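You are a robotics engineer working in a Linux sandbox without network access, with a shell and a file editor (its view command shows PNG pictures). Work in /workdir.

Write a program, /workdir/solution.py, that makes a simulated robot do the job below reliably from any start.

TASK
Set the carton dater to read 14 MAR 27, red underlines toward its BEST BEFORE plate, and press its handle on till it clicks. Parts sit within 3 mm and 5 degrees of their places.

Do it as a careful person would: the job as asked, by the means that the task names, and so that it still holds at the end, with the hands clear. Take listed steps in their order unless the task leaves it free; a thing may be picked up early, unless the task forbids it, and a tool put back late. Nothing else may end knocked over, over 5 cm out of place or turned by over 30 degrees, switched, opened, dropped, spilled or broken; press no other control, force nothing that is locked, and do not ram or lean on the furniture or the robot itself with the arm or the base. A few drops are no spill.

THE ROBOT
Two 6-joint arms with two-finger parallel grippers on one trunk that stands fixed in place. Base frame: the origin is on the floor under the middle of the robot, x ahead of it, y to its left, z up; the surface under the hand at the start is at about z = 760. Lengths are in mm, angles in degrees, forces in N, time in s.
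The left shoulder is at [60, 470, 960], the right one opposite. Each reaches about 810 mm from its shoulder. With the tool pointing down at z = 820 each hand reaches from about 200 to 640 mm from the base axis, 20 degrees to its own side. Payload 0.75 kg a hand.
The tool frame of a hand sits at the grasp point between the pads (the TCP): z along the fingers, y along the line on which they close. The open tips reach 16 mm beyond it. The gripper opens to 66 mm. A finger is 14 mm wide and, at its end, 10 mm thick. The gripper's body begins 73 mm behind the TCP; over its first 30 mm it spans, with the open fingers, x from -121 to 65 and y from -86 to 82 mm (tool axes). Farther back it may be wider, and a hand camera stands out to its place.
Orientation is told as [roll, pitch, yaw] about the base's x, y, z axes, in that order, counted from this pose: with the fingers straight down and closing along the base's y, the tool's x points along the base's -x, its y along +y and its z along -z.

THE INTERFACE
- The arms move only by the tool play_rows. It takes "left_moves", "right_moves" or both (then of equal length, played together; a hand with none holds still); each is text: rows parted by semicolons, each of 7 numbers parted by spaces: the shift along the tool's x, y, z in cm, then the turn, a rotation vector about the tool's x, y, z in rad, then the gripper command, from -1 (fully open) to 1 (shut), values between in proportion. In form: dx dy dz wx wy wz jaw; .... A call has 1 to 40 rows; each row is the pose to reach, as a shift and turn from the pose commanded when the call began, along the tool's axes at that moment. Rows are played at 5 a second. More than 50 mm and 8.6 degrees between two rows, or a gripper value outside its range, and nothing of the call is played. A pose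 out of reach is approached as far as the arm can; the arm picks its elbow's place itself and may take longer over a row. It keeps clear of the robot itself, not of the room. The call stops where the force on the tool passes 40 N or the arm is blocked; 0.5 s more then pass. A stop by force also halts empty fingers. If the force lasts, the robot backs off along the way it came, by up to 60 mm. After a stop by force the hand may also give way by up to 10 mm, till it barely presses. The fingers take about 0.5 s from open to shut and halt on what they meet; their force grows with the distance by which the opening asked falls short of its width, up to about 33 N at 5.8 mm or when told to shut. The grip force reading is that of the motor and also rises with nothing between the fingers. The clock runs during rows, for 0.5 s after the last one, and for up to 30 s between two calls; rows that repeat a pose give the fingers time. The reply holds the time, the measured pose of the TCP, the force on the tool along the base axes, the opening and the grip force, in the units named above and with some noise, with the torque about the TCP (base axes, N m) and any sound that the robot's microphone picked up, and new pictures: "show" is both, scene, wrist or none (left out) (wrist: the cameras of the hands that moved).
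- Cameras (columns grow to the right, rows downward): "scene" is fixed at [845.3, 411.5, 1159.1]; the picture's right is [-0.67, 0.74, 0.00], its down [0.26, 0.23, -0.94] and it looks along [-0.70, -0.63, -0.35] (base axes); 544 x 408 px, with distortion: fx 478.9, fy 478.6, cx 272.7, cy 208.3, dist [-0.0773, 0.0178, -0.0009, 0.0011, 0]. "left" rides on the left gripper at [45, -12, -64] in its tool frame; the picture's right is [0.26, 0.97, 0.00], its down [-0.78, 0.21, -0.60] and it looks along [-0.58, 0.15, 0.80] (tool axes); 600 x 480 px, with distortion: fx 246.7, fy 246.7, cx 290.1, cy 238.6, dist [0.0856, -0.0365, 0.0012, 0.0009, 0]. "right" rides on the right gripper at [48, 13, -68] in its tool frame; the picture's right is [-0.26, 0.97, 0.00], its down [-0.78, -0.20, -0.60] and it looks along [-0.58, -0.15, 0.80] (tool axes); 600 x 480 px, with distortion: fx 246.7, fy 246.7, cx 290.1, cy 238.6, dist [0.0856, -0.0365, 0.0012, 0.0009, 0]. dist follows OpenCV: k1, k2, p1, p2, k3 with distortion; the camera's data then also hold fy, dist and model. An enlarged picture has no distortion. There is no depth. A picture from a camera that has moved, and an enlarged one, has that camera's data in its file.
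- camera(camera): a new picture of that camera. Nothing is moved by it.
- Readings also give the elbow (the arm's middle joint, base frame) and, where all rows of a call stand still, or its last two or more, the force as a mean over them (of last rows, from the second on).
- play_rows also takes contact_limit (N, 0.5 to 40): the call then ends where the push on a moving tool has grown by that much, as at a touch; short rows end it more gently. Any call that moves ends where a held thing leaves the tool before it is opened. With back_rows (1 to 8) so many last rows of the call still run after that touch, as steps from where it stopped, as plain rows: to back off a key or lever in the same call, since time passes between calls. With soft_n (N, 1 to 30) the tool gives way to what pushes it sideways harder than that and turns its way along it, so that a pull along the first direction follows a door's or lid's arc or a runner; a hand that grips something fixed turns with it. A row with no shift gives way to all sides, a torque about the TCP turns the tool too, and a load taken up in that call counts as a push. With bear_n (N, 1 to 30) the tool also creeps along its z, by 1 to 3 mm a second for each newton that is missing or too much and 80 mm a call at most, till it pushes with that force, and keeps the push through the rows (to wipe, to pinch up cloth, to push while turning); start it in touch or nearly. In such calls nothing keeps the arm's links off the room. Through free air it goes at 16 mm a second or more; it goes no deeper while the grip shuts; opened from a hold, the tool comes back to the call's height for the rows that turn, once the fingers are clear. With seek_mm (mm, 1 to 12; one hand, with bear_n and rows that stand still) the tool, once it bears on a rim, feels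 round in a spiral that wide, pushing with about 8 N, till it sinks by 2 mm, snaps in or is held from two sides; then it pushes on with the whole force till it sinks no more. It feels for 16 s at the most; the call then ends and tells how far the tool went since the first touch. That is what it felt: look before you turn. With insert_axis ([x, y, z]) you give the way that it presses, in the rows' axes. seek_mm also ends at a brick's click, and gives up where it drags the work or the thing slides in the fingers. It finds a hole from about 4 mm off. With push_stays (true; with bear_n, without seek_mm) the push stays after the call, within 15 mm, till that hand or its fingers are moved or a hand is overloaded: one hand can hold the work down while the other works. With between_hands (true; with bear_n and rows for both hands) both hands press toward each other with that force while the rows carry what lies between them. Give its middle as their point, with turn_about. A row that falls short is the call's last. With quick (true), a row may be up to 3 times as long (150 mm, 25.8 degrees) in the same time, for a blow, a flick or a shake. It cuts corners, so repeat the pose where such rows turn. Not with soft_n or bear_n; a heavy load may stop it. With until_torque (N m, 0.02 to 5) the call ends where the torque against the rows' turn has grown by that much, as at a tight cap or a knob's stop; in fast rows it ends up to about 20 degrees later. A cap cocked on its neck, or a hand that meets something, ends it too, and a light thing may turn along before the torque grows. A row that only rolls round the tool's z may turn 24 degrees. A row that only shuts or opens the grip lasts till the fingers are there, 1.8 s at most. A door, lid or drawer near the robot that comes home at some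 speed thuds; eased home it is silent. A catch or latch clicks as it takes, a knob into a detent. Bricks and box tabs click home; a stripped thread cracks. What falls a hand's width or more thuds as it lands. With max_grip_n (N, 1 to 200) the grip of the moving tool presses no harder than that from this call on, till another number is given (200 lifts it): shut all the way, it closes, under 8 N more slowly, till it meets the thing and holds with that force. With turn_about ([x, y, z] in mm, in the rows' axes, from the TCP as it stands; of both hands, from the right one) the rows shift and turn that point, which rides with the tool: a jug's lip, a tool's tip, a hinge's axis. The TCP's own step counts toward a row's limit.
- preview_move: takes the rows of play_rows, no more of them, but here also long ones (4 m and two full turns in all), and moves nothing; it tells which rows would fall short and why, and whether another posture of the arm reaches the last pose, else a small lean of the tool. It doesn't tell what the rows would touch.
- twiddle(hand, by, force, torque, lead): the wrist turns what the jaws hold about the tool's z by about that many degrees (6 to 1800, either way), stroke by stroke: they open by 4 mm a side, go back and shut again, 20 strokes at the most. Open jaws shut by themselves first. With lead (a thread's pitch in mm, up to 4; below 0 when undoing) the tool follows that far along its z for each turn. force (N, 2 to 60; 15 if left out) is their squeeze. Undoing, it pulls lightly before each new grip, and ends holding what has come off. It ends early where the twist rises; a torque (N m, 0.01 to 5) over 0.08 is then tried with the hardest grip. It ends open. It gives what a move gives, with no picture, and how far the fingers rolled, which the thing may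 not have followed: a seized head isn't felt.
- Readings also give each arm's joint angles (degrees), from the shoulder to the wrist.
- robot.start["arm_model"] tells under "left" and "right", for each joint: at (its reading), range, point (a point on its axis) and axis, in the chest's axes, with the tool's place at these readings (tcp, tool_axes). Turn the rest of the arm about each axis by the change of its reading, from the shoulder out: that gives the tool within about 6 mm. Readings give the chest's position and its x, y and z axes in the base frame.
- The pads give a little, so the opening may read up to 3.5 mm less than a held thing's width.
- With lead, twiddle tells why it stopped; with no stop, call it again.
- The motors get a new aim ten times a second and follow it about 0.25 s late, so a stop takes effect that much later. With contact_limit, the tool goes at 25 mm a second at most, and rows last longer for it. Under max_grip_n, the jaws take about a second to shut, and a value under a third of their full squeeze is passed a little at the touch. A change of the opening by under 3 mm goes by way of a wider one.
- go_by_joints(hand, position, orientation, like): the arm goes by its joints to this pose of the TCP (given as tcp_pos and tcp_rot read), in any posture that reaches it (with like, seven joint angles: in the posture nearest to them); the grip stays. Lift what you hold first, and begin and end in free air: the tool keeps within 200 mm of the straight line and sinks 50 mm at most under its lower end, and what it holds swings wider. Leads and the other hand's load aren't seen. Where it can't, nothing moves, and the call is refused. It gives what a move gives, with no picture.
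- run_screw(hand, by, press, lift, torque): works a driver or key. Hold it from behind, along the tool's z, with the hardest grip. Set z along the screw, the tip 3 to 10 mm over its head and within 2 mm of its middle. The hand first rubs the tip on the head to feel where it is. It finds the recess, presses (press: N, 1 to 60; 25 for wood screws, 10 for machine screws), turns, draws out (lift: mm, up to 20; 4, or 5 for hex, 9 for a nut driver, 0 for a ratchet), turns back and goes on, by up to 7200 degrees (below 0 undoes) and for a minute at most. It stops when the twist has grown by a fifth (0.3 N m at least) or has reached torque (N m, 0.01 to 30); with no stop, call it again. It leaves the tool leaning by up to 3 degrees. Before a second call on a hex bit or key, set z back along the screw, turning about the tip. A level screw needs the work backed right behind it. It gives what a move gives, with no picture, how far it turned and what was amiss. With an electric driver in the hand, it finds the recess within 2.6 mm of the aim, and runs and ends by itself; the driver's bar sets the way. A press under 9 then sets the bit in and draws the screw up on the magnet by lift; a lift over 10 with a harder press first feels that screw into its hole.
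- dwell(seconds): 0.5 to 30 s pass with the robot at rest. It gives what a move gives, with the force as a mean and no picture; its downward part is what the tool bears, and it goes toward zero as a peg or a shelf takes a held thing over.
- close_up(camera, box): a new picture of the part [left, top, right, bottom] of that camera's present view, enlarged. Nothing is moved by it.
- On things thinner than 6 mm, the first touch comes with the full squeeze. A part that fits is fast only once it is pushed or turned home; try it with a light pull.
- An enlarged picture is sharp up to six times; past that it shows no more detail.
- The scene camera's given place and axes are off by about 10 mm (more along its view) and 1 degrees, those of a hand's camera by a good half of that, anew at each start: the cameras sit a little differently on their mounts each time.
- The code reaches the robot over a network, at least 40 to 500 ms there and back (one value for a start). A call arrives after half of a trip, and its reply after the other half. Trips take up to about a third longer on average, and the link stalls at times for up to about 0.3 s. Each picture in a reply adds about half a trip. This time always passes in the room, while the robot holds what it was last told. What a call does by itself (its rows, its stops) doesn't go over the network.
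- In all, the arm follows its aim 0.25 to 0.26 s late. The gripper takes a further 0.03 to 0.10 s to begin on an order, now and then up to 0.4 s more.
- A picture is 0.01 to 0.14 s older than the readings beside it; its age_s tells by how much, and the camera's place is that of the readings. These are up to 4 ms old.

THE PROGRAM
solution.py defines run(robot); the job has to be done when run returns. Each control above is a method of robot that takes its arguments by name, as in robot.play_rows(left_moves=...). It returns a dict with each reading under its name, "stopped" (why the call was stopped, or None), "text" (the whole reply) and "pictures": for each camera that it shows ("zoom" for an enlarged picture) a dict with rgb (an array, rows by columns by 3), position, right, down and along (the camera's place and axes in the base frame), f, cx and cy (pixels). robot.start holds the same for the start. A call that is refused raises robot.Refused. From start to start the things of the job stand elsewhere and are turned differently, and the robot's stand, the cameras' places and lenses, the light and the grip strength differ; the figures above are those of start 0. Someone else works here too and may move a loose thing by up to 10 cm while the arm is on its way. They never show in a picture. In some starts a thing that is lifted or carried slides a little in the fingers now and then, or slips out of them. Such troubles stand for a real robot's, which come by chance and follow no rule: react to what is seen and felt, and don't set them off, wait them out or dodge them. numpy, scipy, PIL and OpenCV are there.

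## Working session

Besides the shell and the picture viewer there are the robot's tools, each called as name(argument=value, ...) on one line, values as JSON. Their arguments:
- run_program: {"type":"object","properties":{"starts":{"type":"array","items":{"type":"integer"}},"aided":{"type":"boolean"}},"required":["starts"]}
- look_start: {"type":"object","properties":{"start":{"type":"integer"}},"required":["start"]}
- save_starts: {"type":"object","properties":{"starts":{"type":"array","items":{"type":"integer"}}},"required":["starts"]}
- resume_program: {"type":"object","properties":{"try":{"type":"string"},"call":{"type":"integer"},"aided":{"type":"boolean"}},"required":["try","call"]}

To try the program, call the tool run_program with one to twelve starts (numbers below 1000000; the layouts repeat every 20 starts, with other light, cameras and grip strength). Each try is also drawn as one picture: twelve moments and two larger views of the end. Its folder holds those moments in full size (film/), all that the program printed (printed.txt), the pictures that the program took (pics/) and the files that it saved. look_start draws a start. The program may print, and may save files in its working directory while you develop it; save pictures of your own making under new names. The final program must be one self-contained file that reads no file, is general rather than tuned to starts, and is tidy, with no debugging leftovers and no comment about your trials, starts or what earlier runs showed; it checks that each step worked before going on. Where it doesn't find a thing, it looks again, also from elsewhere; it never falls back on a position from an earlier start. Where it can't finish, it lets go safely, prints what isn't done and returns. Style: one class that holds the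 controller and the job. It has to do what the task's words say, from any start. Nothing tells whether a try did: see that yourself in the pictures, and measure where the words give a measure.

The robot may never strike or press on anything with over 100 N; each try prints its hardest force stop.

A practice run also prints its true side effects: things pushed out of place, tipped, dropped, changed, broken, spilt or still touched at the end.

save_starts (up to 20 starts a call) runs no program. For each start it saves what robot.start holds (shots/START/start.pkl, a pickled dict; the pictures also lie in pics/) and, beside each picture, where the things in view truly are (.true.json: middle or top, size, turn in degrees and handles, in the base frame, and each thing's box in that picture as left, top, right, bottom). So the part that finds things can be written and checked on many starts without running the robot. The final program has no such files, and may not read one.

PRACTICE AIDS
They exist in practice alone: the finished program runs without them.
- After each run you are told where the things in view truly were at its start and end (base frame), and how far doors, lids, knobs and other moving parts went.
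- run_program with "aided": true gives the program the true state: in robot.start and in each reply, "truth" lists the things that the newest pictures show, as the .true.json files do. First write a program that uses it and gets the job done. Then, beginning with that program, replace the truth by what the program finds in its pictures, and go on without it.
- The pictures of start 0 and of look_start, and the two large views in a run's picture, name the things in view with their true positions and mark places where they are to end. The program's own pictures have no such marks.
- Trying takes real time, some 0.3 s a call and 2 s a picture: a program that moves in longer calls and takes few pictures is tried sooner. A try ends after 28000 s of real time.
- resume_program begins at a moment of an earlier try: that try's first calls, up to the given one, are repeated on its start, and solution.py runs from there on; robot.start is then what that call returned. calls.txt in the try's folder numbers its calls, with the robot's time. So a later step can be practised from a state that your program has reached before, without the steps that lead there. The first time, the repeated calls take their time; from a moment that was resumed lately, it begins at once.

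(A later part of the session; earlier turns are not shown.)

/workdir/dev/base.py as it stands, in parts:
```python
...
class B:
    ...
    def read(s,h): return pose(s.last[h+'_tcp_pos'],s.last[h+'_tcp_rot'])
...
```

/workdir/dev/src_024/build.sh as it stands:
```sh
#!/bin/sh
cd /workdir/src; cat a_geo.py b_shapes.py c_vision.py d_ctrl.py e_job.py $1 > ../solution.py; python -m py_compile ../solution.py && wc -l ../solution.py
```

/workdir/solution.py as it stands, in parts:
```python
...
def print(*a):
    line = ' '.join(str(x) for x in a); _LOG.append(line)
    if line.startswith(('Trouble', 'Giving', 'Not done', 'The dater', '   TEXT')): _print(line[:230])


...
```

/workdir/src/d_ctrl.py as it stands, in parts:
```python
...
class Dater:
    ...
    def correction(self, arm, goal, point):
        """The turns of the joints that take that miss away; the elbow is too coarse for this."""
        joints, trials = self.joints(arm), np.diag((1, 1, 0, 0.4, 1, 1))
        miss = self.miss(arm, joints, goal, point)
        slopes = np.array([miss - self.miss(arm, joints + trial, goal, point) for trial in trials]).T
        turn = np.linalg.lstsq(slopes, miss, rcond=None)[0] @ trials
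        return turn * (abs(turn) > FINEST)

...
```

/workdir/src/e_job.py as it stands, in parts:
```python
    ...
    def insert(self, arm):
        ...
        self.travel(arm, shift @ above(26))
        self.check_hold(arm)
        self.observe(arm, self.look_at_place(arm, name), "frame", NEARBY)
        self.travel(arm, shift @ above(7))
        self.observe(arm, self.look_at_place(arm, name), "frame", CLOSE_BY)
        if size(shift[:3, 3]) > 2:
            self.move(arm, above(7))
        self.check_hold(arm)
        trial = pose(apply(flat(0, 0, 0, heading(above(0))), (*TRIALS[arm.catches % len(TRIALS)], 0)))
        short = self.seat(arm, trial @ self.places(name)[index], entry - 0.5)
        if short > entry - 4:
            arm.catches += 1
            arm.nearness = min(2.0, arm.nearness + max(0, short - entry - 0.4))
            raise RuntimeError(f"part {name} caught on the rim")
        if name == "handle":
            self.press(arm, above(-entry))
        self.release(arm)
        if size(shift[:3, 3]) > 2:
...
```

run_program(starts=[13,18,19])

```text
start 13: the program ran to its end; ended at 2011 s after 901 calls; force stops 0; side effects: none; picture: runs/028_start13/film.png
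truly, at the start (base frame, mm): dater frame middle [448.0, -108.0, 774.0], turned 159.0 degrees; digit seven block middle [378.0, 197.0, 781.0], turned -85.0 degrees; digit one block middle [385.0, 113.0, 781.0], turned -85.0 degrees; march block middle [418.0, 209.0, 789.0], turned 2.0 degrees; digit two block middle [443.0, 160.0, 781.0], turned -85.0 degrees; digit four block middle [450.0, 76.0, 781.0], turned -85.0 degrees; dater handle middle [452.0, -330.0, 794.0], turned -36.0 degrees; digit three block middle [388.0, 71.0, 781.0], turned -85.0 degrees; may block middle [381.0, 155.0, 781.0], turned -85.0 degrees; digit nine block middle [446.0, 118.0, 781.0], turned -85.0 degrees; type case middle [414.0, 137.0, 767.0], turned -85.0 degrees; sealed nutmeg pouch middle [625.0, -185.0, 767.0]; teacup middle [620.0, 100.0, 791.0], turned 60.0 degrees; teacup middle [630.0, -20.0, 791.0], turned -70.0 degrees; thank-you card middle [610.0, 240.0, 761.0], turned -95.0 degrees; waybill sticker middle [625.0, -370.0, 761.0], turned -94.0 degrees
truly, at the end (base frame, mm): dater frame middle [447.0, -111.0, 774.0], turned 159.0 degrees; digit seven block middle [404.0, -101.0, 777.0], turned 159.0 degrees; digit one block middle [486.0, -132.0, 777.0], turned 159.0 degrees; march block middle [445.0, -116.0, 777.0], turned 159.0 degrees; digit two block middle [425.0, -108.0, 777.0], turned 158.0 degrees; digit four block middle [465.0, -124.0, 777.0], turned 159.0 degrees; dater handle middle [445.0, -117.0, 812.0], turned 159.0 degrees; may block middle [379.0, 157.0, 781.0], turned -86.0 degrees; type case middle [412.0, 139.0, 767.0], turned -86.0 degrees; digit nine block middle [446.0, 121.0, 781.0], turned -85.0 degrees; waybill sticker middle [625.0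, -370.0, 761.0], turned -94.0 degrees; label backing card middle [625.0, -370.0, 760.0], turned -94.0 degrees; digit three block middle [386.0, 74.0, 781.0], turned -86.0 degrees; thank-you card middle [610.0, 240.0, 761.0], turned -95.0 degrees; open mango pouch middle [660.0, 415.0, 768.0]; sealed nutmeg pouch middle [625.0, -185.0, 767.0]
Trouble: the fingers did not get down beside part 7
Trouble: injected slip of 7 at [330.51   7.68 789.23]
Trouble: part 7 cannot be taken where it is
Trouble: part 7 cannot be taken where it is
Trouble: injected slip of 2 at [418.27  92.21 866.41]
Trouble: injected slip of MAR at [402.54 144.98 835.18]
Trouble: injected slip of 4 at [423.41  46.14 834.44]
   TEXT 1206.5 ["left hand out of reach, approached as far as the arm can: row 23 (row 23: the arm would meet the robot's body; short by 14.0 mm and 0.0 degrees)"] None None
Trouble: the left arm did not get where it should
Trouble: part 7 cannot be taken where it is
Trouble: injected slip of handle at [ 427.72 -266.5   823.54]
   TEXT 1993.7 ['heard: snap'] 'snap' None
The dater reads 14 MAR 27 and its handle has clicked on.

start 18: the program ran to its end; ended at 2057 s after 865 calls; force stops 0; side effects: none; picture: runs/028_start18/film.png
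truly, at the start (base frame, mm): dater frame middle [375.0, -170.0, 774.0], turned 73.0 degrees; digit seven block middle [323.0, 243.0, 781.0], turned -107.0 degrees; digit one block middle [299.0, 163.0, 781.0], turned -107.0 degrees; march block middle [382.0, 226.0, 781.0], turned -107.0 degrees; digit two block middle [371.0, 185.0, 781.0], turned -107.0 degrees; digit four block middle [347.0, 105.0, 781.0], turned -107.0 degrees; dater handle middle [404.0, 0.0, 794.0], turned -176.0 degrees; digit nine block middle [359.0, 145.0, 781.0], turned -107.0 degrees; digit three block middle [287.0, 122.0, 781.0], turned -107.0 degrees; may block middle [311.0, 203.0, 781.0], turned -107.0 degrees; type case middle [335.0, 174.0, 767.0], turned -107.0 degrees; sealed nutmeg pouch middle [575.0, -135.0, 767.0]; teacup middle [570.0, 150.0, 791.0], turned 60.0 degrees; teacup middle [580.0, 30.0, 791.0], turned -70.0 degrees; thank-you card middle [560.0, 290.0, 761.0], turned -95.0 degrees; waybill sticker middle [575.0, -320.0, 761.0], turned -94.0 degrees
truly, at the end (base frame, mm): dater frame middle [373.0, -171.0, 774.0], turned 73.0 degrees; digit seven block middle [380.0, -127.0, 777.0], turned 73.0 degrees; digit one block middle [355.0, -211.0, 777.0], turned 73.0 degrees; march block middle [368.0, -169.0, 777.0], turned 73.0 degrees; digit two block middle [374.0, -148.0, 777.0], turned 73.0 degrees; digit four block middle [361.0, -189.0, 777.0], turned 73.0 degrees; dater handle middle [368.0, -169.0, 812.0], turned 73.0 degrees; may block middle [311.0, 203.0, 781.0], turned -107.0 degrees; type case middle [335.0, 174.0, 767.0], turned -107.0 degrees; digit nine block middle [359.0, 145.0, 781.0], turned -107.0 degrees; thank-you card middle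 [560.0, 290.0, 761.0], turned -95.0 degrees; waybill sticker middle [575.0, -320.0, 761.0], turned -94.0 degrees; label backing card middle [575.0, -320.0, 760.0], turned -94.0 degrees; digit three block middle [286.0, 123.0, 781.0], turned -106.0 degrees; open mango pouch middle [610.0, 465.0, 768.0]; teacup middle [570.0, 150.0, 791.0], turned 60.0 degrees
Trouble: injected slip of 7 at [330.75  48.82 792.06]
Trouble: the fingers did not get down beside part 7
Trouble: injected slip of 2 at [301.93  83.17 832.87]
Trouble: injected slip of MAR at [336.77 157.05 831.69]
Trouble: injected slip of 4 at [301.77  63.36 865.22]
Trouble: injected slip of 1 at [332.24 221.49 789.81]
Trouble: injected slip of handle at [361.76   5.18 824.24]
   TEXT 1867.4 ['stopped in row 10 (right hand): the held thing left the tool; the commanded pose is now the measured one'] None 'stopped in row 10 (right hand): the held thing left the tool; the commanded pose is now the measured
Trouble: the right arm was stopped in row 10 (right hand): the held thing left the tool; the commanded pose is now the measured one
   TEXT 2034.1 ['heard: snap'] 'snap' None
The dater reads 14 MAR 27 and its handle has clicked on.

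start 19: the program ran to its end; ended at 1845 s after 814 calls; force stops 0; side effects: none; picture: runs/028_start19/film.png
truly, at the start (base frame, mm): dater frame middle [382.0, 8.0, 774.0], turned 137.0 degrees; digit seven block middle [339.0, 319.0, 781.0], turned -103.0 degrees; digit one block middle [320.0, 237.0, 781.0], turned -103.0 degrees; march block middle [399.0, 305.0, 781.0], turned -103.0 degrees; digit two block middle [389.0, 264.0, 781.0], turned -103.0 degrees; digit four block middle [370.0, 182.0, 781.0], turned -103.0 degrees; dater handle middle [295.0, -178.0, 794.0], turned 65.0 degrees; digit nine block middle [380.0, 223.0, 781.0], turned -103.0 degrees; may block middle [329.0, 278.0, 781.0], turned -103.0 degrees; type case middle [354.0, 251.0, 767.0], turned -103.0 degrees; digit three block middle [310.0, 196.0, 781.0], turned -103.0 degrees; teacup middle [570.0, 250.0, 791.0], turned 60.0 degrees; teacup middle [580.0, 130.0, 791.0], turned -70.0 degrees; thank-you card middle [560.0, 390.0, 761.0], turned -95.0 degrees; sealed nutmeg pouch middle [575.0, -35.0, 767.0]; waybill sticker middle [575.0, -220.0, 761.0], turned -94.0 degrees
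truly, at the end (base frame, mm): dater frame middle [317.0, 48.0, 774.0], turned 140.0 degrees; digit seven block middle [280.0, 72.0, 777.0], turned 140.0 degrees; digit one block middle [347.0, 15.0, 777.0], turned 140.0 degrees; march block middle [313.0, 44.0, 777.0], turned 140.0 degrees; digit two block middle [297.0, 58.0, 777.0], turned 139.0 degrees; digit four block middle [330.0, 29.0, 777.0], turned 140.0 degrees; dater handle middle [313.0, 44.0, 812.0], turned -40.0 degrees; may block middle [329.0, 278.0, 781.0], turned -103.0 degrees; type case middle [354.0, 251.0, 767.0], turned -103.0 degrees; digit nine block middle [380.0, 223.0, 781.0], turned -103.0 degrees; digit three block middle [310.0, 196.0, 781.0], turned -103.0 degrees; thank-you card middle [560.0, 390.0, 761.0], turned -95.0 degrees; teacup middle [570.0, 250.0, 791.0], turned 60.0 degrees; waybill sticker middle [575.0, -220.0, 761.0], turned -94.0 degrees; label backing card middle [575.0, -220.0, 760.0], turned -94.0 degrees; open mango pouch middle [610.0, 565.0, 768.0]
Trouble: injected slip of 1 at [428.19  87.12 790.83]
Trouble: injected slip of 4 at [334.81  43.92 832.99]
Trouble: injected slip of MAR at [324.9   76.55 834.37]
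Trouble: injected slip of 2 at [370.35 219.74 832.59]
Trouble: injected slip of 7 at [344.42 118.07 789.52]
   TEXT 1433.2 ['stopped in row 9 (right hand): the held thing left the tool; the commanded pose is now the measured one'] None 'stopped in row 9 (right hand): the held thing left the tool; the commanded pose is now the measured o
Trouble: the right arm was stopped in row 9 (right hand): the held thing left the tool; the commanded pose is now the measured one
Trouble: injected slip of handle at [ 332.02 -154.72  825.68]
   TEXT 1552.3 ['stopped in row 7 (right hand): the held thing left the tool; the commanded pose is now the measured one'] None 'stopped in row 7 (right hand): the held thing left the tool; the commanded pose is now the measured o
Trouble: the right arm was stopped in row 7 (right hand): the held thing left the tool; the commanded pose is now the measured one
Trouble: part handle caught on the rim
   TEXT 1826.7 ['heard: snap'] 'snap' None
The dater reads 14 MAR 27 and its handle has clicked on.
```

```bash
cd /workdir; grep -E "track frame|Trouble|>> (search|take|insert|put_down|calibrate)|frame \[|'frame'" runs/028_start19/log.txt | cut -c1-170 | head -70
```

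```text
0.0 >> calibrate []
   left frame [379.4    6.02] [-2.61  2.05 -2.48 -0.73  0.34  0.12]
   left frame [379.4    6.02] [-0.06  0.74 -0.94 -1.52  0.17 -0.03]
   right frame [379.4    6.02] [ 0.7   0.19 -0.02 -0.03  0.33 -0.02]
   right frame [379.4    6.02] [-0.53  0.21 -0.13 -0.13 -0.26  0.05]
   right frame [379.4    6.02] [ 0.27  0.14 -0.05 -0.22 -0.1   0.05]
   right frame [379.4    6.02] [ 0.31 -0.01  0.47 -0.04  0.23 -0.03]
   right frame [379.4    6.02] [ 0.47 -0.2  -0.05  0.08  0.34 -0.04]
   right frame [379.4    6.02] [-0.29 -0.58  0.16  0.18  0.08 -0.04]
   left frame [379.4    6.02] [ 0.14 -0.32 -1.05 -0.94  0.2   0.02]
{'frame': (array([379.4 ,   6.02, 778.  ]), np.float64(136.6)), 'case': (array([352.54, 249.11, 774.  ]), np.float64(76.8))}
143.4 >> search ['handle']
159.6 >> search ['MAR']
168.5 >> take ['left', '1', array([   0.  ,    0.  ,  -10.  , -178.46,    0.  ,   23.49])]
207.1 >> insert ['left']
Trouble: injected slip of 1 at [428.19  87.12 790.83]
221.1 >> search ['1']
230.4 >> take ['left', '1', array([  2.6,   0. ,  -8.5,   0. , 120. ,   0. ])]
261.5 >> put_down ['left']
292.4 >> search ['1']
306.1 >> take ['left', '1', array([   0.,    0.,  -10., -180.,    0.,    0.])]
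340.7 >> insert ['left']
  pic 40 track frame score 0.98 n 345 moved [-0.63 -1.86  0.35  0.08  0.03  0.07] at [318.4   45.17 777.43] 139.7 lean 0.1
  pic 41 track frame score 0.99 n 332 moved [-0.04  0.21  0.05  0.07  0.03  0.02] at [318.3   44.99 777.47] 139.7 lean 0.1
  pic 44 track frame score 1.00 n 311 moved [ 1.32 -0.26  0.04  0.05  0.04 -0.08] at [317.46  46.04 777.51] 139.7 lean 0.1
369.1 >> take ['left', '4', array([   0.,    0.,  -10., -180.,    0.,    0.])]
393.0 >> insert ['left']
Trouble: injected slip of 4 at [334.81  43.92 832.99]
403.6 >> search ['4']
439.2 >> take ['left', '4', array([  2.95,   0.  ,  -7.52,   0.  , 100.  ,   0.  ])]
481.5 >> put_down ['left']
541.9 >> search ['4']
552.5 >> take ['left', '4', array([  -2.46,    0.  ,   -8.72, -159.66,    0.  ,   83.11])]
600.0 >> put_down ['left']
634.7 >> search ['4']
642.9 >> take ['left', '4', array([   0.,    0.,  -10., -180.,    0.,    0.])]
673.7 >> insert ['left']
  pic 74 track frame score 0.98 n 358 moved [-0.22 -1.26 -0.04  0.07  0.   -0.  ] at [317.28  45.76 777.42] 139.7 lean 0.1
  pic 75 track frame score 0.98 n 333 moved [-0.03 -0.21 -0.07  0.04  0.01  0.01] at [317.44  45.9  777.35] 139.7 lean 0.0
  pic 78 track frame score 1.00 n 394 moved [0.17 0.04 0.11 0.04 0.08 0.04] at [317.28  45.98 777.46] 139.7 lean 0.1
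706.2 >> take ['left', 'MAR', array([   0.,    0.,  -10., -180.,    0.,    0.])]
729.4 >> insert ['left']
Trouble: injected slip of MAR at [324.9   76.55 834.37]
739.9 >> search ['MAR']
744.3 >> take ['left', 'MAR', array([   0.,    0.,  -10., -180.,    0.,    0.])]
769.4 >> insert ['left']
  pic 88 track frame score 0.98 n 370 moved [-0.24 -0.58  0.1   0.09  0.05  0.07] at [317.33  45.8  777.24] 139.7 lean 0.1
  pic 89 track frame score 0.99 n 367 moved [0.07 0.22 0.41 0.05 0.13 0.  ] at [317.14  45.68 777.65] 139.7 lean 0.1
  pic 92 track frame score 1.00 n 484 moved [ 0.95 -0.47 -0.1   0.09  0.12 -0.07] at [316.71  46.66 777.55] 139.7 lean 0.2
789.4 >> take ['left', '2', array([   0.,    0.,  -10., -180.,    0.,    0.])]
814.3 >> insert ['left']
Trouble: injected slip of 2 at [370.35 219.74 832.59]
823.1 >> search ['2']
830.0 >> take ['left', '2', array([  0.  ,   0.64,  -7.77,  31.3 , -31.3 ,  85.99])]
870.8 >> put_down ['left']
928.5 >> search ['2']
938.9 >> take ['right', '2', array([ -0.  ,  -3.  ,  -7.  ,  69.28, -69.28,  69.28])]
978.5 >> put_down ['right']
1031.7 >> search ['2']
1038.6 >> take ['right', '2', array([  -0.  ,   -2.12,   -9.12,  100.84, -100.84,   41.77])]
1075.4 >> put_down ['right']
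1120.4 >> search ['2']
1127.1 >> take ['left', '2', array([   0.,    0.,  -10., -180.,    0.,    0.])]
1163.2 >> insert ['left']
  pic 123 track frame score 0.95 n 234 moved [-0.03 -1.29  0.27  0.04  0.09 -0.06] at [316.73  46.39 777.6 ] 139.7 lean 0.1
  pic 124 track frame score 0.94 n 236 moved [-0.32  0.11  0.29  0.03  0.17 -0.02] at [316.9   46.1  777.89] 139.7 lean 0.2
  pic 127 track frame score 1.00 n 375 moved [ 0.26  0.07 -0.17  0.07  0.14 -0.02] at [316.66  46.2  777.72] 139.6 lean 0.2
1191.3 >> take ['left', '7', array([   0.,    0.,  -10., -180.,    0.,    0.])]
1219.5 >> insert ['left']
Trouble: injected slip of 7 at [344.42 118.07 789.52]
```

View /workdir/runs/028_start19/film.png

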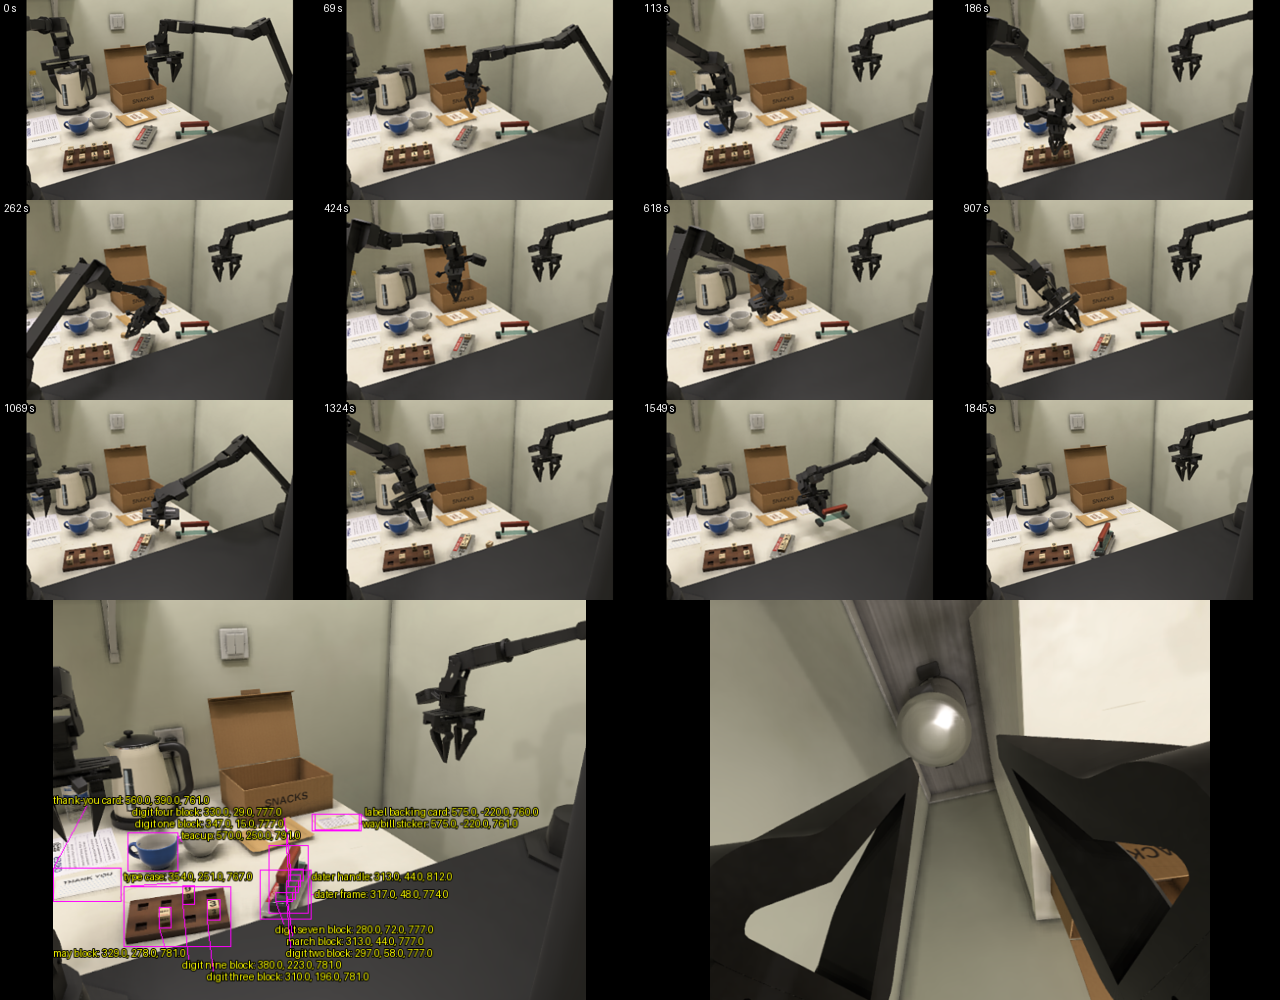

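```bash
cd /workdir; cp -r src dev/src_028
sed -i 's/^TRIALS = .*/RETRY_AIMS = ((0, 0), (0, 0), (1.3, 0), (-1.3, 0), (0, 1.3), (0, -1.3), (2.2, 0), (-2.2, 0))  # from a hole'"'"'s middle/' src/d_ctrl.py
sed -i 's/joints, trials = self.joints(arm), np.diag/joints, probes = self.joints(arm), np.diag/; s/joints + trial, goal, point) for trial in trials\]/joints + probe, goal, point) for probe in probes]/; s/rcond=None)\[0\] @ trials/rcond=None)[0] @ probes/' src/d_ctrl.py
sed -i 's/trial = pose(apply(flat(0, 0, 0, heading(above(0))), (\*TRIALS\[arm.catches % len(TRIALS)\], 0)))/off_centre = pose(apply(flat(0, 0, 0, heading(above(0))), (*RETRY_AIMS[arm.catches % len(RETRY_AIMS)], 0)))/; s/self.seat(arm, trial @ self.places/self.seat(arm, off_centre @ self.places/' src/e_job.py
diff -r dev/src_028 src
src/build.sh; awk 'length>120{print FILENAME": "FNR}' solution.py; grep -n -i -E "trial|debug|truth|open\(|pickle|start [0-9]|TODO|earlier" solution.py
python -m pyflakes solution.py 2>&1 | head
python - <<'EOF'
import ast,re
src=open('/workdir/solution.py').read()
t=ast.parse(src)
names=[n.name for n in ast.walk(t) if isinstance(n,(ast.FunctionDef,ast.ClassDef))]
names+=[x.id for n in t.body if isinstance(n,ast.Assign) for tt in n.targets for x in ast.walk(tt) if isinstance(x,ast.Name)]
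print('unused:',[n for n in names if len(re.findall(r'\b'+n+r'\b',src))<2])
print('classes:',[n.name for n in t.body if isinstance(n,ast.ClassDef)])
EOF
cd dev; OMP_NUM_THREADS=1 timeout 400 python mock.py 1 | tail -3
```

```text
diff -r dev/src_028/d_ctrl.py src/d_ctrl.py
114c114
< TRIALS = ((0, 0), (0, 0), (1.3, 0), (-1.3, 0), (0, 1.3), (0, -1.3), (2.2, 0), (-2.2, 0))  # aims at a hole, in turn
---
> RETRY_AIMS = ((0, 0), (0, 0), (1.3, 0), (-1.3, 0), (0, 1.3), (0, -1.3), (2.2, 0), (-2.2, 0))  # from a hole's middle
321c321
<         joints, trials = self.joints(arm), np.diag((1, 1, 0, 0.4, 1, 1))
---
>         joints, probes = self.joints(arm), np.diag((1, 1, 0, 0.4, 1, 1))
323,324c323,324
<         slopes = np.array([miss - self.miss(arm, joints + trial, goal, point) for trial in trials]).T
<         turn = np.linalg.lstsq(slopes, miss, rcond=None)[0] @ trials
---
>         slopes = np.array([miss - self.miss(arm, joints + probe, goal, point) for probe in probes]).T
>         turn = np.linalg.lstsq(slopes, miss, rcond=None)[0] @ probes
diff -r dev/src_028/e_job.py src/e_job.py
198,199c198,199
<         trial = pose(apply(flat(0, 0, 0, heading(above(0))), (*TRIALS[arm.catches % len(TRIALS)], 0)))
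<         short = self.seat(arm, trial @ self.places(name)[index], entry - 0.5)
---
>         off_centre = pose(apply(flat(0, 0, 0, heading(above(0))), (*RETRY_AIMS[arm.catches % len(RETRY_AIMS)], 0)))
>         short = self.seat(arm, off_centre @ self.places(name)[index], entry - 0.5)
1557 ../solution.py
python3.13: No module named pyflakes
unused: ['__init__']
classes: ['Dater']
The dater reads 14 MAR 27 and its handle has clicked on.
calls 166 clock 257
```

run_program(starts=[105])

```text
start 105: the simulator could not run this start; take another
```

run_program(starts=[100,101,102,103,104,106,107,108,109,110])

```text
start 100: the program ran to its end; ended at 713 s after 367 calls; force stops 0; side effects: none; picture: runs/030_start100/film.png
truly, at the start (base frame, mm): dater frame middle [430.0, -130.0, 774.0], turned 72.0 degrees; digit seven block middle [388.0, 178.0, 781.0], turned -106.0 degrees; digit one block middle [365.0, 97.0, 781.0], turned -106.0 degrees; march block middle [448.0, 161.0, 781.0], turned -106.0 degrees; digit two block middle [436.0, 121.0, 781.0], turned -106.0 degrees; digit four block middle [414.0, 40.0, 781.0], turned -106.0 degrees; dater handle middle [373.0, -317.0, 794.0], turned -117.0 degrees; digit three block middle [354.0, 56.0, 781.0], turned -106.0 degrees; may block middle [377.0, 137.0, 781.0], turned -106.0 degrees; digit nine block middle [425.0, 80.0, 781.0], turned -106.0 degrees; type case middle [401.0, 109.0, 767.0], turned -106.0 degrees; teacup middle [570.0, 50.0, 791.0], turned 60.0 degrees; thank-you card middle [560.0, 190.0, 761.0], turned -95.0 degrees; teacup middle [580.0, -70.0, 791.0], turned -70.0 degrees; teaspoon middle [660.0, 20.0, 767.0], turned -85.0 degrees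; sealed nutmeg pouch middle [575.0, -235.0, 767.0]
truly, at the end (base frame, mm): dater frame middle [427.0, -132.0, 774.0], turned 72.0 degrees; digit seven block middle [436.0, -88.0, 777.0], turned 72.0 degrees; digit one block middle [408.0, -172.0, 777.0], turned 72.0 degrees; march block middle [422.0, -130.0, 777.0], turned 72.0 degrees; digit two block middle [429.0, -109.0, 777.0], turned 72.0 degrees; digit four block middle [415.0, -151.0, 777.0], turned 72.0 degrees; dater handle middle [422.0, -130.0, 812.0], turned 72.0 degrees; may block middle [376.0, 136.0, 781.0], turned -106.0 degrees; waybill sticker middle [575.0, -420.0, 761.0], turned -94.0 degrees; label backing card middle [575.0, -420.0, 760.0], turned -94.0 degrees; open mango pouch middle [610.0, 365.0, 768.0]; sealed nutmeg pouch middle [575.0, -235.0, 767.0]; type case middle [400.0, 108.0, 767.0], turned -106.0 degrees; thank-you card middle [560.0, 190.0, 761.0], turned -95.0 degrees; digit nine block middle [425.0, 79.0, 781.0], turned -106.0 degrees; digit three block middle [354.0, 56.0, 781.0], turned -106.0 degrees
Trouble: part 7 is not where it was expected
The dater reads 14 MAR 27 and its handle has clicked on.

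start 101: the program ran to its end; ended at 717 s after 374 calls; force stops 0; side effects: none; picture: runs/030_start101/film.png
truly, at the start (base frame, mm): dater frame middle [372.0, -107.0, 774.0], turned 32.0 degrees; digit seven block middle [299.0, 180.0, 781.0], turned -89.0 degrees; digit one block middle [301.0, 96.0, 781.0], turned -89.0 degrees; march block middle [361.0, 182.0, 781.0], turned -89.0 degrees; digit two block middle [362.0, 140.0, 781.0], turned -89.0 degrees; digit four block middle [363.0, 56.0, 781.0], turned -89.0 degrees; dater handle middle [387.0, -416.0, 794.0], turned -16.0 degrees; digit three block middle [301.0, 54.0, 781.0], turned -89.0 degrees; digit nine block middle [363.0, 98.0, 781.0], turned -89.0 degrees; may block middle [300.0, 138.0, 781.0], turned -89.0 degrees; type case middle [331.0, 118.0, 767.0], turned -89.0 degrees; teacup middle [570.0, 50.0, 791.0], turned 60.0 degrees; teacup middle [580.0, -70.0, 791.0], turned -70.0 degrees; thank-you card middle [560.0, 190.0, 761.0], turned -95.0 degrees; teaspoon middle [660.0, 20.0, 767.0], turned -85.0 degrees; sealed nutmeg pouch middle [575.0, -235.0, 767.0]
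truly, at the end (base frame, mm): dater frame middle [371.0, -109.0, 774.0], turned 32.0 degrees; digit seven block middle [406.0, -81.0, 777.0], turned 32.0 degrees; digit one block middle [331.0, -128.0, 777.0], turned 32.0 degrees; march block middle [368.0, -104.0, 777.0], turned 32.0 degrees; digit two block middle [387.0, -92.0, 777.0], turned 32.0 degrees; digit four block middle [350.0, -116.0, 777.0], turned 32.0 degrees; dater handle middle [368.0, -104.0, 812.0], turned -148.0 degrees; may block middle [299.0, 137.0, 781.0], turned -89.0 degrees; waybill sticker middle [575.0, -420.0, 761.0], turned -94.0 degrees; label backing card middle [575.0, -420.0, 760.0], turned -94.0 degrees; type case middle [330.0, 117.0, 767.0], turned -89.0 degrees; open mango pouch middle [610.0, 365.0, 768.0]; sealed nutmeg pouch middle [575.0, -235.0, 767.0]; digit nine block middle [362.0, 97.0, 781.0], turned -88.0 degrees; thank-you card middle [560.0, 190.0, 761.0], turned -95.0 degrees; digit three block middle [301.0, 53.0, 781.0], turned -88.0 degrees
The dater reads 14 MAR 27 and its handle has clicked on.

start 102: the program ran to its end; ended at 944 s after 494 calls; force stops 0; side effects: none; picture: runs/030_start102/film.png
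truly, at the start (base frame, mm): dater frame middle [457.0, -97.0, 774.0], turned -141.0 degrees; digit seven block middle [389.0, 251.0, 781.0], turned -77.0 degrees; digit one block middle [408.0, 170.0, 781.0], turned -77.0 degrees; march block middle [449.0, 266.0, 781.0], turned -77.0 degrees; digit two block middle [459.0, 225.0, 781.0], turned -77.0 degrees; digit four block middle [478.0, 143.0, 781.0], turned -77.0 degrees; dater handle middle [425.0, -224.0, 794.0], turned 166.0 degrees; digit three block middle [418.0, 129.0, 781.0], turned -77.0 degrees; may block middle [398.0, 211.0, 781.0], turned -77.0 degrees; digit nine block middle [468.0, 184.0, 781.0], turned -77.0 degrees; type case middle [433.0, 197.0, 767.0], turned -77.0 degrees; sealed nutmeg pouch middle [625.0, -85.0, 767.0]; waybill sticker middle [625.0, -270.0, 761.0], turned -94.0 degrees; label backing card middle [625.0, -270.0, 760.0], turned -94.0 degrees; teacup middle [620.0, 200.0, 791.0], turned 60.0 degrees; teacup middle [630.0, 80.0, 791.0], turned -70.0 degrees
truly, at the end (base frame, mm): dater frame middle [456.0, -98.0, 774.0], turned -141.0 degrees; digit seven block middle [426.0, -130.0, 777.0], turned -141.0 degrees; digit one block middle [495.0, -75.0, 777.0], turned -141.0 degrees; march block middle [461.0, -103.0, 777.0], turned -141.0 degrees; digit two block middle [444.0, -116.0, 777.0], turned -141.0 degrees; digit four block middle [478.0, -89.0, 777.0], turned -141.0 degrees; dater handle middle [460.0, -102.0, 812.0], turned 39.0 degrees; may block middle [396.0, 212.0, 781.0], turned -77.0 degrees; type case middle [431.0, 199.0, 767.0], turned -77.0 degrees; digit nine block middle [466.0, 186.0, 781.0], turned -77.0 degrees; digit three block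 middle [416.0, 131.0, 781.0], turned -76.0 degrees; thank-you card middle [610.0, 340.0, 761.0], turned -95.0 degrees; waybill sticker middle [625.0, -270.0, 761.0], turned -94.0 degrees; label backing card middle [625.0, -270.0, 760.0], turned -94.0 degrees; teacup middle [620.0, 200.0, 791.0], turned 60.0 degrees; open mango pouch middle [660.0, 515.0, 768.0]
truly, parts that move: kettle switch turns from 0 (shut) to 14 (open) degrees: 0 at the start, 0 to 0 on the way, 0 at the end
The dater reads 14 MAR 27 and its handle has clicked on.

start 103: the program ran to its end; ended at 631 s after 289 calls; force stops 0; side effects: none; picture: runs/030_start103/film.png
truly, at the start (base frame, mm): dater frame middle [432.0, 41.0, 774.0], turned -77.0 degrees; digit seven block middle [348.0, 334.0, 781.0], turned -117.0 degrees; digit one block middle [310.0, 259.0, 781.0], turned -117.0 degrees; march block middle [403.0, 306.0, 781.0], turned -117.0 degrees; digit two block middle [384.0, 268.0, 781.0], turned -117.0 degrees; digit four block middle [346.0, 194.0, 781.0], turned -117.0 degrees; dater handle middle [326.0, -152.0, 794.0], turned 73.0 degrees; digit nine block middle [365.0, 231.0, 781.0], turned -117.0 degrees; digit three block middle [290.0, 222.0, 781.0], turned -117.0 degrees; may block middle [329.0, 297.0, 781.0], turned -117.0 degrees; sealed nutmeg pouch middle [575.0, -35.0, 767.0]; type case middle [347.0, 264.0, 767.0], turned -117.0 degrees; waybill sticker middle [575.0, -220.0, 761.0], turned -94.0 degrees; label backing card middle [575.0, -220.0, 760.0], turned -94.0 degrees; teacup middle [580.0, 130.0, 791.0], turned -70.0 degrees; teacup middle [570.0, 250.0, 791.0], turned 60.0 degrees
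truly, at the end (base frame, mm): dater frame middle [429.0, 44.0, 774.0], turned -76.0 degrees; digit seven block middle [446.0, 3.0, 777.0], turned -76.0 degrees; digit one block middle [424.0, 88.0, 777.0], turned -76.0 degrees; march block middle [435.0, 45.0, 777.0], turned -76.0 degrees; digit two block middle [440.0, 24.0, 777.0], turned -76.0 degrees; digit four block middle [429.0, 67.0, 777.0], turned -76.0 degrees; dater handle middle [434.0, 46.0, 812.0], turned -76.0 degrees; may block middle [327.0, 297.0, 781.0], turned -117.0 degrees; type case middle [345.0, 265.0, 767.0], turned -117.0 degrees; digit nine block middle [363.0, 232.0, 781.0], turned -117.0 degrees; digit three block middle [289.0, 223.0, 781.0], turned -117.0 degrees; thank-you card middle [560.0, 390.0, 761.0], turned -95.0 degrees; teacup middle [570.0, 250.0, 791.0], turned 60.0 degrees; waybill sticker middle [575.0, -220.0, 761.0], turned -94.0 degrees; label backing card middle [575.0, -220.0, 760.0], turned -94.0 degrees; teacup middle [580.0, 130.0, 791.0], turned -70.0 degrees
truly, parts that move: kettle switch turns from 0 (shut) to 14 (open) degrees: 0 at the start, 0 to 0 on the way, 0 at the end
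The dater reads 14 MAR 27 and its handle has clicked on.

start 104: the program ran to its end; ended at 582 s after 311 calls; force stops 0; side effects: none; picture: runs/030_start104/film.png
truly, at the start (base frame, mm): dater frame middle [348.0, -55.0, 774.0], turned -110.0 degrees; digit seven block middle [333.0, 201.0, 781.0], turned -71.0 degrees; digit one block middle [360.0, 121.0, 781.0], turned -71.0 degrees; march block middle [392.0, 221.0, 781.0], turned -71.0 degrees; digit two block middle [405.0, 181.0, 781.0], turned -71.0 degrees; digit four block middle [433.0, 102.0, 781.0], turned -71.0 degrees; dater handle middle [404.0, -321.0, 794.0], turned 30.0 degrees; digit three block middle [374.0, 82.0, 781.0], turned -71.0 degrees; may block middle [347.0, 161.0, 781.0], turned -71.0 degrees; digit nine block middle [419.0, 141.0, 781.0], turned -71.0 degrees; type case middle [383.0, 151.0, 767.0], turned -71.0 degrees; sealed nutmeg pouch middle [575.0, -135.0, 767.0]; teacup middle [580.0, 30.0, 791.0], turned -70.0 degrees; teacup middle [570.0, 150.0, 791.0], turned 60.0 degrees; waybill sticker middle [575.0, -320.0, 761.0], turned -94.0 degrees; label backing card middle [575.0, -320.0, 760.0], turned -94.0 degrees
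truly, at the end (base frame, mm): dater frame middle [346.0, -52.0, 774.0], turned -109.0 degrees; digit seven block middle [337.0, -96.0, 777.0], turned -109.0 degrees; digit one block middle [366.0, -13.0, 777.0], turned -109.0 degrees; march block middle [352.0, -55.0, 777.0], turned -109.0 degrees; digit two block middle [345.0, -76.0, 777.0], turned -109.0 degrees; digit four block middle [359.0, -33.0, 777.0], turned -109.0 degrees; dater handle middle [352.0, -54.0, 812.0], turned 71.0 degrees; may block middle [346.0, 161.0, 781.0], turned -71.0 degrees; type case middle [382.0, 151.0, 767.0], turned -71.0 degrees; digit nine block middle [418.0, 141.0, 781.0], turned -71.0 degrees; thank-you card middle [560.0, 290.0, 761.0], turned -95.0 degrees; waybill sticker middle [575.0, -320.0, 761.0], turned -94.0 degrees; label backing card middle [575.0, -320.0, 760.0], turned -94.0 degrees; open mango pouch middle [610.0, 465.0, 768.0]; digit three block middle [373.0, 81.0, 781.0], turned -71.0 degrees; teacup middle [570.0, 150.0, 791.0], turned 60.0 degrees
The dater reads 14 MAR 27 and its handle has clicked on.

start 106: the program ran to its end; ended at 906 s after 455 calls; force stops 0; side effects: none; picture: runs/030_start106/film.png
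truly, at the start (base frame, mm): dater frame middle [290.0, -188.0, 774.0], turned 85.0 degrees; digit seven block middle [312.0, 184.0, 781.0], turned -71.0 degrees; digit one block middle [340.0, 104.0, 781.0], turned -71.0 degrees; march block middle [371.0, 204.0, 781.0], turned -71.0 degrees; digit two block middle [384.0, 164.0, 781.0], turned -71.0 degrees; digit four block middle [412.0, 85.0, 781.0], turned -71.0 degrees; dater handle middle [483.0, -224.0, 794.0], turned -87.0 degrees; digit three block middle [353.0, 65.0, 781.0], turned -71.0 degrees; digit nine block middle [398.0, 124.0, 781.0], turned -71.0 degrees; may block middle [326.0, 144.0, 781.0], turned -71.0 degrees; type case middle [362.0, 134.0, 767.0], turned -71.0 degrees; waybill sticker middle [575.0, -270.0, 761.0], turned -94.0 degrees; label backing card middle [575.0, -270.0, 760.0], turned -94.0 degrees; teacup middle [580.0, 80.0, 791.0], turned -70.0 degrees; teacup middle [570.0, 200.0, 791.0], turned 60.0 degrees; sealed nutmeg pouch middle [575.0, -85.0, 767.0]
truly, at the end (base frame, mm): dater frame middle [289.0, -191.0, 774.0], turned 85.0 degrees; digit seven block middle [286.0, -147.0, 777.0], turned 85.0 degrees; digit one block middle [279.0, -234.0, 777.0], turned 86.0 degrees; march block middle [283.0, -190.0, 777.0], turned 85.0 degrees; digit two block middle [285.0, -169.0, 777.0], turned 85.0 degrees; digit four block middle [281.0, -212.0, 777.0], turned 85.0 degrees; dater handle middle [283.0, -191.0, 812.0], turned 85.0 degrees; may block middle [323.0, 146.0, 781.0], turned -71.0 degrees; thank-you card middle [560.0, 340.0, 761.0], turned -95.0 degrees; type case middle [360.0, 137.0, 767.0], turned -71.0 degrees; digit nine block middle [396.0,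 127.0, 781.0], turned -71.0 degrees; waybill sticker middle [575.0, -270.0, 761.0], turned -94.0 degrees; label backing card middle [575.0, -270.0, 760.0], turned -94.0 degrees; teacup middle [570.0, 200.0, 791.0], turned 60.0 degrees; open mango pouch middle [610.0, 515.0, 768.0]; digit three block middle [351.0, 67.0, 781.0], turned -70.0 degrees
The dater reads 14 MAR 27 and its handle has clicked on.

start 107: the program ran to its end; ended at 1312 s after 643 calls; force stops 0; side effects: none; picture: runs/030_start107/film.png
truly, at the start (base frame, mm): dater frame middle [404.0, -82.0, 774.0], turned -102.0 degrees; digit seven block middle [338.0, 279.0, 781.0], turned -81.0 degrees; digit one block middle [351.0, 196.0, 781.0], turned -81.0 degrees; march block middle [399.0, 288.0, 781.0], turned -81.0 degrees; digit two block middle [406.0, 246.0, 781.0], turned -81.0 degrees; digit four block middle [418.0, 163.0, 781.0], turned -81.0 degrees; dater handle middle [365.0, -258.0, 794.0], turned -119.0 degrees; digit three block middle [357.0, 154.0, 781.0], turned -81.0 degrees; may block middle [344.0, 237.0, 781.0], turned -81.0 degrees; digit nine block middle [412.0, 205.0, 781.0], turned -81.0 degrees; type case middle [378.0, 221.0, 767.0], turned -81.0 degrees; sealed nutmeg pouch middle [625.0, -85.0, 767.0]; teacup middle [620.0, 200.0, 791.0], turned 60.0 degrees; teacup middle [630.0, 80.0, 791.0], turned -70.0 degrees; waybill sticker middle [625.0, -270.0, 761.0], turned -94.0 degrees; label backing card middle [625.0, -270.0, 760.0], turned -94.0 degrees
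truly, at the end (base frame, mm): dater frame middle [400.0, -84.0, 774.0], turned -102.0 degrees; digit seven block middle [397.0, -128.0, 777.0], turned -102.0 degrees; digit one block middle [416.0, -43.0, 777.0], turned -103.0 degrees; march block middle [406.0, -85.0, 777.0], turned -102.0 degrees; digit two block middle [401.0, -107.0, 777.0], turned -102.0 degrees; digit four block middle [411.0, -64.0, 777.0], turned -102.0 degrees; dater handle middle [406.0, -85.0, 812.0], turned -103.0 degrees; may block middle [344.0, 238.0, 781.0], turned -81.0 degrees; type case middle [378.0, 222.0, 767.0], turned -81.0 degrees; digit nine block middle [412.0, 206.0, 781.0], turned -81.0 degrees; digit three block middle [357.0, 155.0, 781.0], turned -81.0 degrees; thank-you card middle [610.0, 340.0, 761.0], turned -95.0 degrees; waybill sticker middle [625.0, -270.0, 761.0], turned -94.0 degrees; label backing card middle [625.0, -270.0, 760.0], turned -94.0 degrees; teacup middle [620.0, 200.0, 791.0], turned 60.0 degrees; open mango pouch middle [660.0, 515.0, 768.0]
Trouble: part MAR is not where it was expected
Trouble: the left arm was stopped in row 7 (left hand): the held thing left the tool; the commanded pose is now the measured one
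Trouble: part 2 has slid too far for this place
The dater reads 14 MAR 27 and its handle has clicked on.

start 108: the program ran to its end; ended at 548 s after 280 calls; force stops 0; side effects: none; picture: runs/030_start108/film.png
truly, at the start (base frame, mm): dater frame middle [350.0, 25.0, 774.0], turned -76.0 degrees; digit seven block middle [407.0, 321.0, 781.0], turned -87.0 degrees; digit one block middle [412.0, 237.0, 781.0], turned -87.0 degrees; march block middle [469.0, 324.0, 781.0], turned -87.0 degrees; digit two block middle [449.0, 282.0, 789.0], turned -16.0 degrees; digit four block middle [476.0, 198.0, 781.0], turned -87.0 degrees; dater handle middle [407.0, -161.0, 794.0], turned 60.0 degrees; may block middle [410.0, 279.0, 781.0], turned -87.0 degrees; digit three block middle [414.0, 195.0, 781.0], turned -87.0 degrees; digit nine block middle [474.0, 240.0, 781.0], turned -87.0 degrees; type case middle [442.0, 260.0, 767.0], turned -87.0 degrees; teacup middle [620.0, 200.0, 791.0], turned 60.0 degrees; sealed nutmeg pouch middle [625.0, -85.0, 767.0]
truly, at the end (base frame, mm): dater frame middle [350.0, 28.0, 774.0], turned -77.0 degrees; digit seven block middle [366.0, -13.0, 777.0], turned -77.0 degrees; digit one block middle [346.0, 72.0, 777.0], turned -77.0 degrees; march block middle [356.0, 30.0, 777.0], turned -77.0 degrees; digit two block middle [361.0, 8.0, 777.0], turned -77.0 degrees; digit four block middle [351.0, 51.0, 777.0], turned -77.0 degrees; dater handle middle [356.0, 30.0, 812.0], turned 103.0 degrees; may block middle [410.0, 279.0, 781.0], turned -87.0 degrees; type case middle [442.0, 260.0, 767.0], turned -87.0 degrees; digit nine block middle [474.0, 241.0, 781.0], turned -87.0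 degrees; digit three block middle [414.0, 195.0, 781.0], turned -87.0 degrees; thank-you card middle [610.0, 340.0, 761.0], turned -95.0 degrees; waybill sticker middle [625.0, -270.0, 761.0], turned -94.0 degrees; label backing card middle [625.0, -270.0, 760.0], turned -94.0 degrees; teacup middle [620.0, 200.0, 791.0], turned 60.0 degrees; open mango pouch middle [660.0, 515.0, 768.0]
truly, parts that move: kettle switch turns from 0 (shut) to 14 (open) degrees: 0 at the start, 0 to 0 on the way, 0 at the end
The dater reads 14 MAR 27 and its handle has clicked on.

start 109: the program ran to its end; ended at 931 s after 391 calls; force stops 0; side effects: none; picture: runs/030_start109/film.png
truly, at the start (base frame, mm): dater frame middle [322.0, -118.0, 774.0], turned 104.0 degrees; digit seven block middle [369.0, 157.0, 781.0], turned -102.0 degrees; digit one block middle [352.0, 75.0, 781.0], turned -102.0 degrees; march block middle [430.0, 145.0, 781.0], turned -102.0 degrees; digit two block middle [422.0, 104.0, 781.0], turned -102.0 degrees; digit four block middle [405.0, 21.0, 781.0], turned -102.0 degrees; dater handle middle [436.0, -281.0, 794.0], turned -144.0 degrees; digit three block middle [344.0, 34.0, 781.0], turned -102.0 degrees; may block middle [361.0, 116.0, 781.0], turned -102.0 degrees; digit nine block middle [413.0, 62.0, 781.0], turned -102.0 degrees; type case middle [387.0, 89.0, 767.0], turned -102.0 degrees; teacup middle [570.0, 50.0, 791.0], turned 60.0 degrees; teacup middle [580.0, -70.0, 791.0], turned -70.0 degrees; thank-you card middle [560.0, 190.0, 761.0], turned -95.0 degrees; sealed nutmeg pouch middle [575.0, -235.0, 767.0]; teaspoon middle [660.0, 20.0, 767.0], turned -85.0 degrees
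truly, at the end (base frame, mm): dater frame middle [320.0, -120.0, 774.0], turned 104.0 degrees; digit seven block middle [303.0, -80.0, 777.0], turned 104.0 degrees; digit one block middle [325.0, -164.0, 777.0], turned 104.0 degrees; march block middle [314.0, -122.0, 777.0], turned 104.0 degrees; digit two block middle [309.0, -100.0, 777.0], turned 104.0 degrees; digit four block middle [320.0, -143.0, 777.0], turned 105.0 degrees; dater handle middle [314.0, -122.0, 812.0], turned -76.0 degrees; waybill sticker middle [575.0, -420.0, 761.0], turned -94.0 degrees; label backing card middle [575.0, -420.0, 760.0], turned -94.0 degrees; may block middle [360.0, 114.0, 781.0], turned -102.0 degrees; open mango pouch middle [610.0, 365.0, 768.0]; sealed nutmeg pouch middle [575.0, -235.0, 767.0]; thank-you card middle [560.0, 190.0, 761.0], turned -95.0 degrees; type case middle [386.0, 87.0, 767.0], turned -102.0 degrees; digit nine block middle [412.0, 61.0, 781.0], turned -101.0 degrees; digit three block middle [343.0, 32.0, 781.0], turned -102.0 degrees
Trouble: the right arm was stopped in row 22 (right hand): the held thing left the tool; the commanded pose is now the measured one
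Trouble: part handle is not where it was expected
The dater reads 14 MAR 27 and its handle has clicked on.

start 110: the program ran to its end; ended at 711 s after 381 calls; force stops 0; side effects: none; picture: runs/030_start110/film.png
truly, at the start (base frame, mm): dater frame middle [423.0, -90.0, 774.0], turned -78.0 degrees; digit seven block middle [332.0, 251.0, 781.0], turned -59.0 degrees; digit one block middle [374.0, 179.0, 781.0], turned -59.0 degrees; march block middle [385.0, 283.0, 781.0], turned -59.0 degrees; digit two block middle [406.0, 247.0, 781.0], turned -59.0 degrees; digit four block middle [449.0, 174.0, 781.0], turned -59.0 degrees; dater handle middle [343.0, -272.0, 794.0], turned -29.0 degrees; may block middle [353.0, 215.0, 781.0], turned -59.0 degrees; digit three block middle [396.0, 143.0, 781.0], turned -59.0 degrees; digit nine block middle [428.0, 210.0, 781.0], turned -59.0 degrees; type case middle [390.0, 213.0, 767.0], turned -59.0 degrees; teacup middle [570.0, 150.0, 791.0], turned 60.0 degrees; teacup middle [580.0, 30.0, 791.0], turned -70.0 degrees; thank-you card middle [560.0, 290.0, 761.0], turned -95.0 degrees; sealed nutmeg pouch middle [575.0, -135.0, 767.0]
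truly, at the end (base frame, mm): dater frame middle [422.0, -89.0, 774.0], turned -78.0 degrees; digit seven block middle [437.0, -130.0, 777.0], turned -78.0 degrees; digit one block middle [419.0, -45.0, 777.0], turned -78.0 degrees; march block middle [428.0, -87.0, 777.0], turned -78.0 degrees; digit two block middle [432.0, -109.0, 777.0], turned -78.0 degrees; digit four block middle [423.0, -66.0, 777.0], turned -78.0 degrees; dater handle middle [427.0, -87.0, 812.0], turned -78.0 degrees; may block middle [353.0, 215.0, 781.0], turned -59.0 degrees; digit nine block middle [427.0, 211.0, 781.0], turned -59.0 degrees; type case middle [390.0, 213.0, 767.0], turned -59.0 degrees; digit three block middle [396.0, 143.0, 781.0], turned -59.0 degrees; thank-you card middle [560.0, 290.0, 761.0], turned -95.0 degrees; waybill sticker middle [575.0, -320.0, 761.0], turned -94.0 degrees; label backing card middle [575.0, -320.0, 760.0], turned -94.0 degrees; open mango pouch middle [610.0, 465.0, 768.0]; teacup middle [570.0, 150.0, 791.0], turned 60.0 degrees
The dater reads 14 MAR 27 and its handle has clicked on.
```

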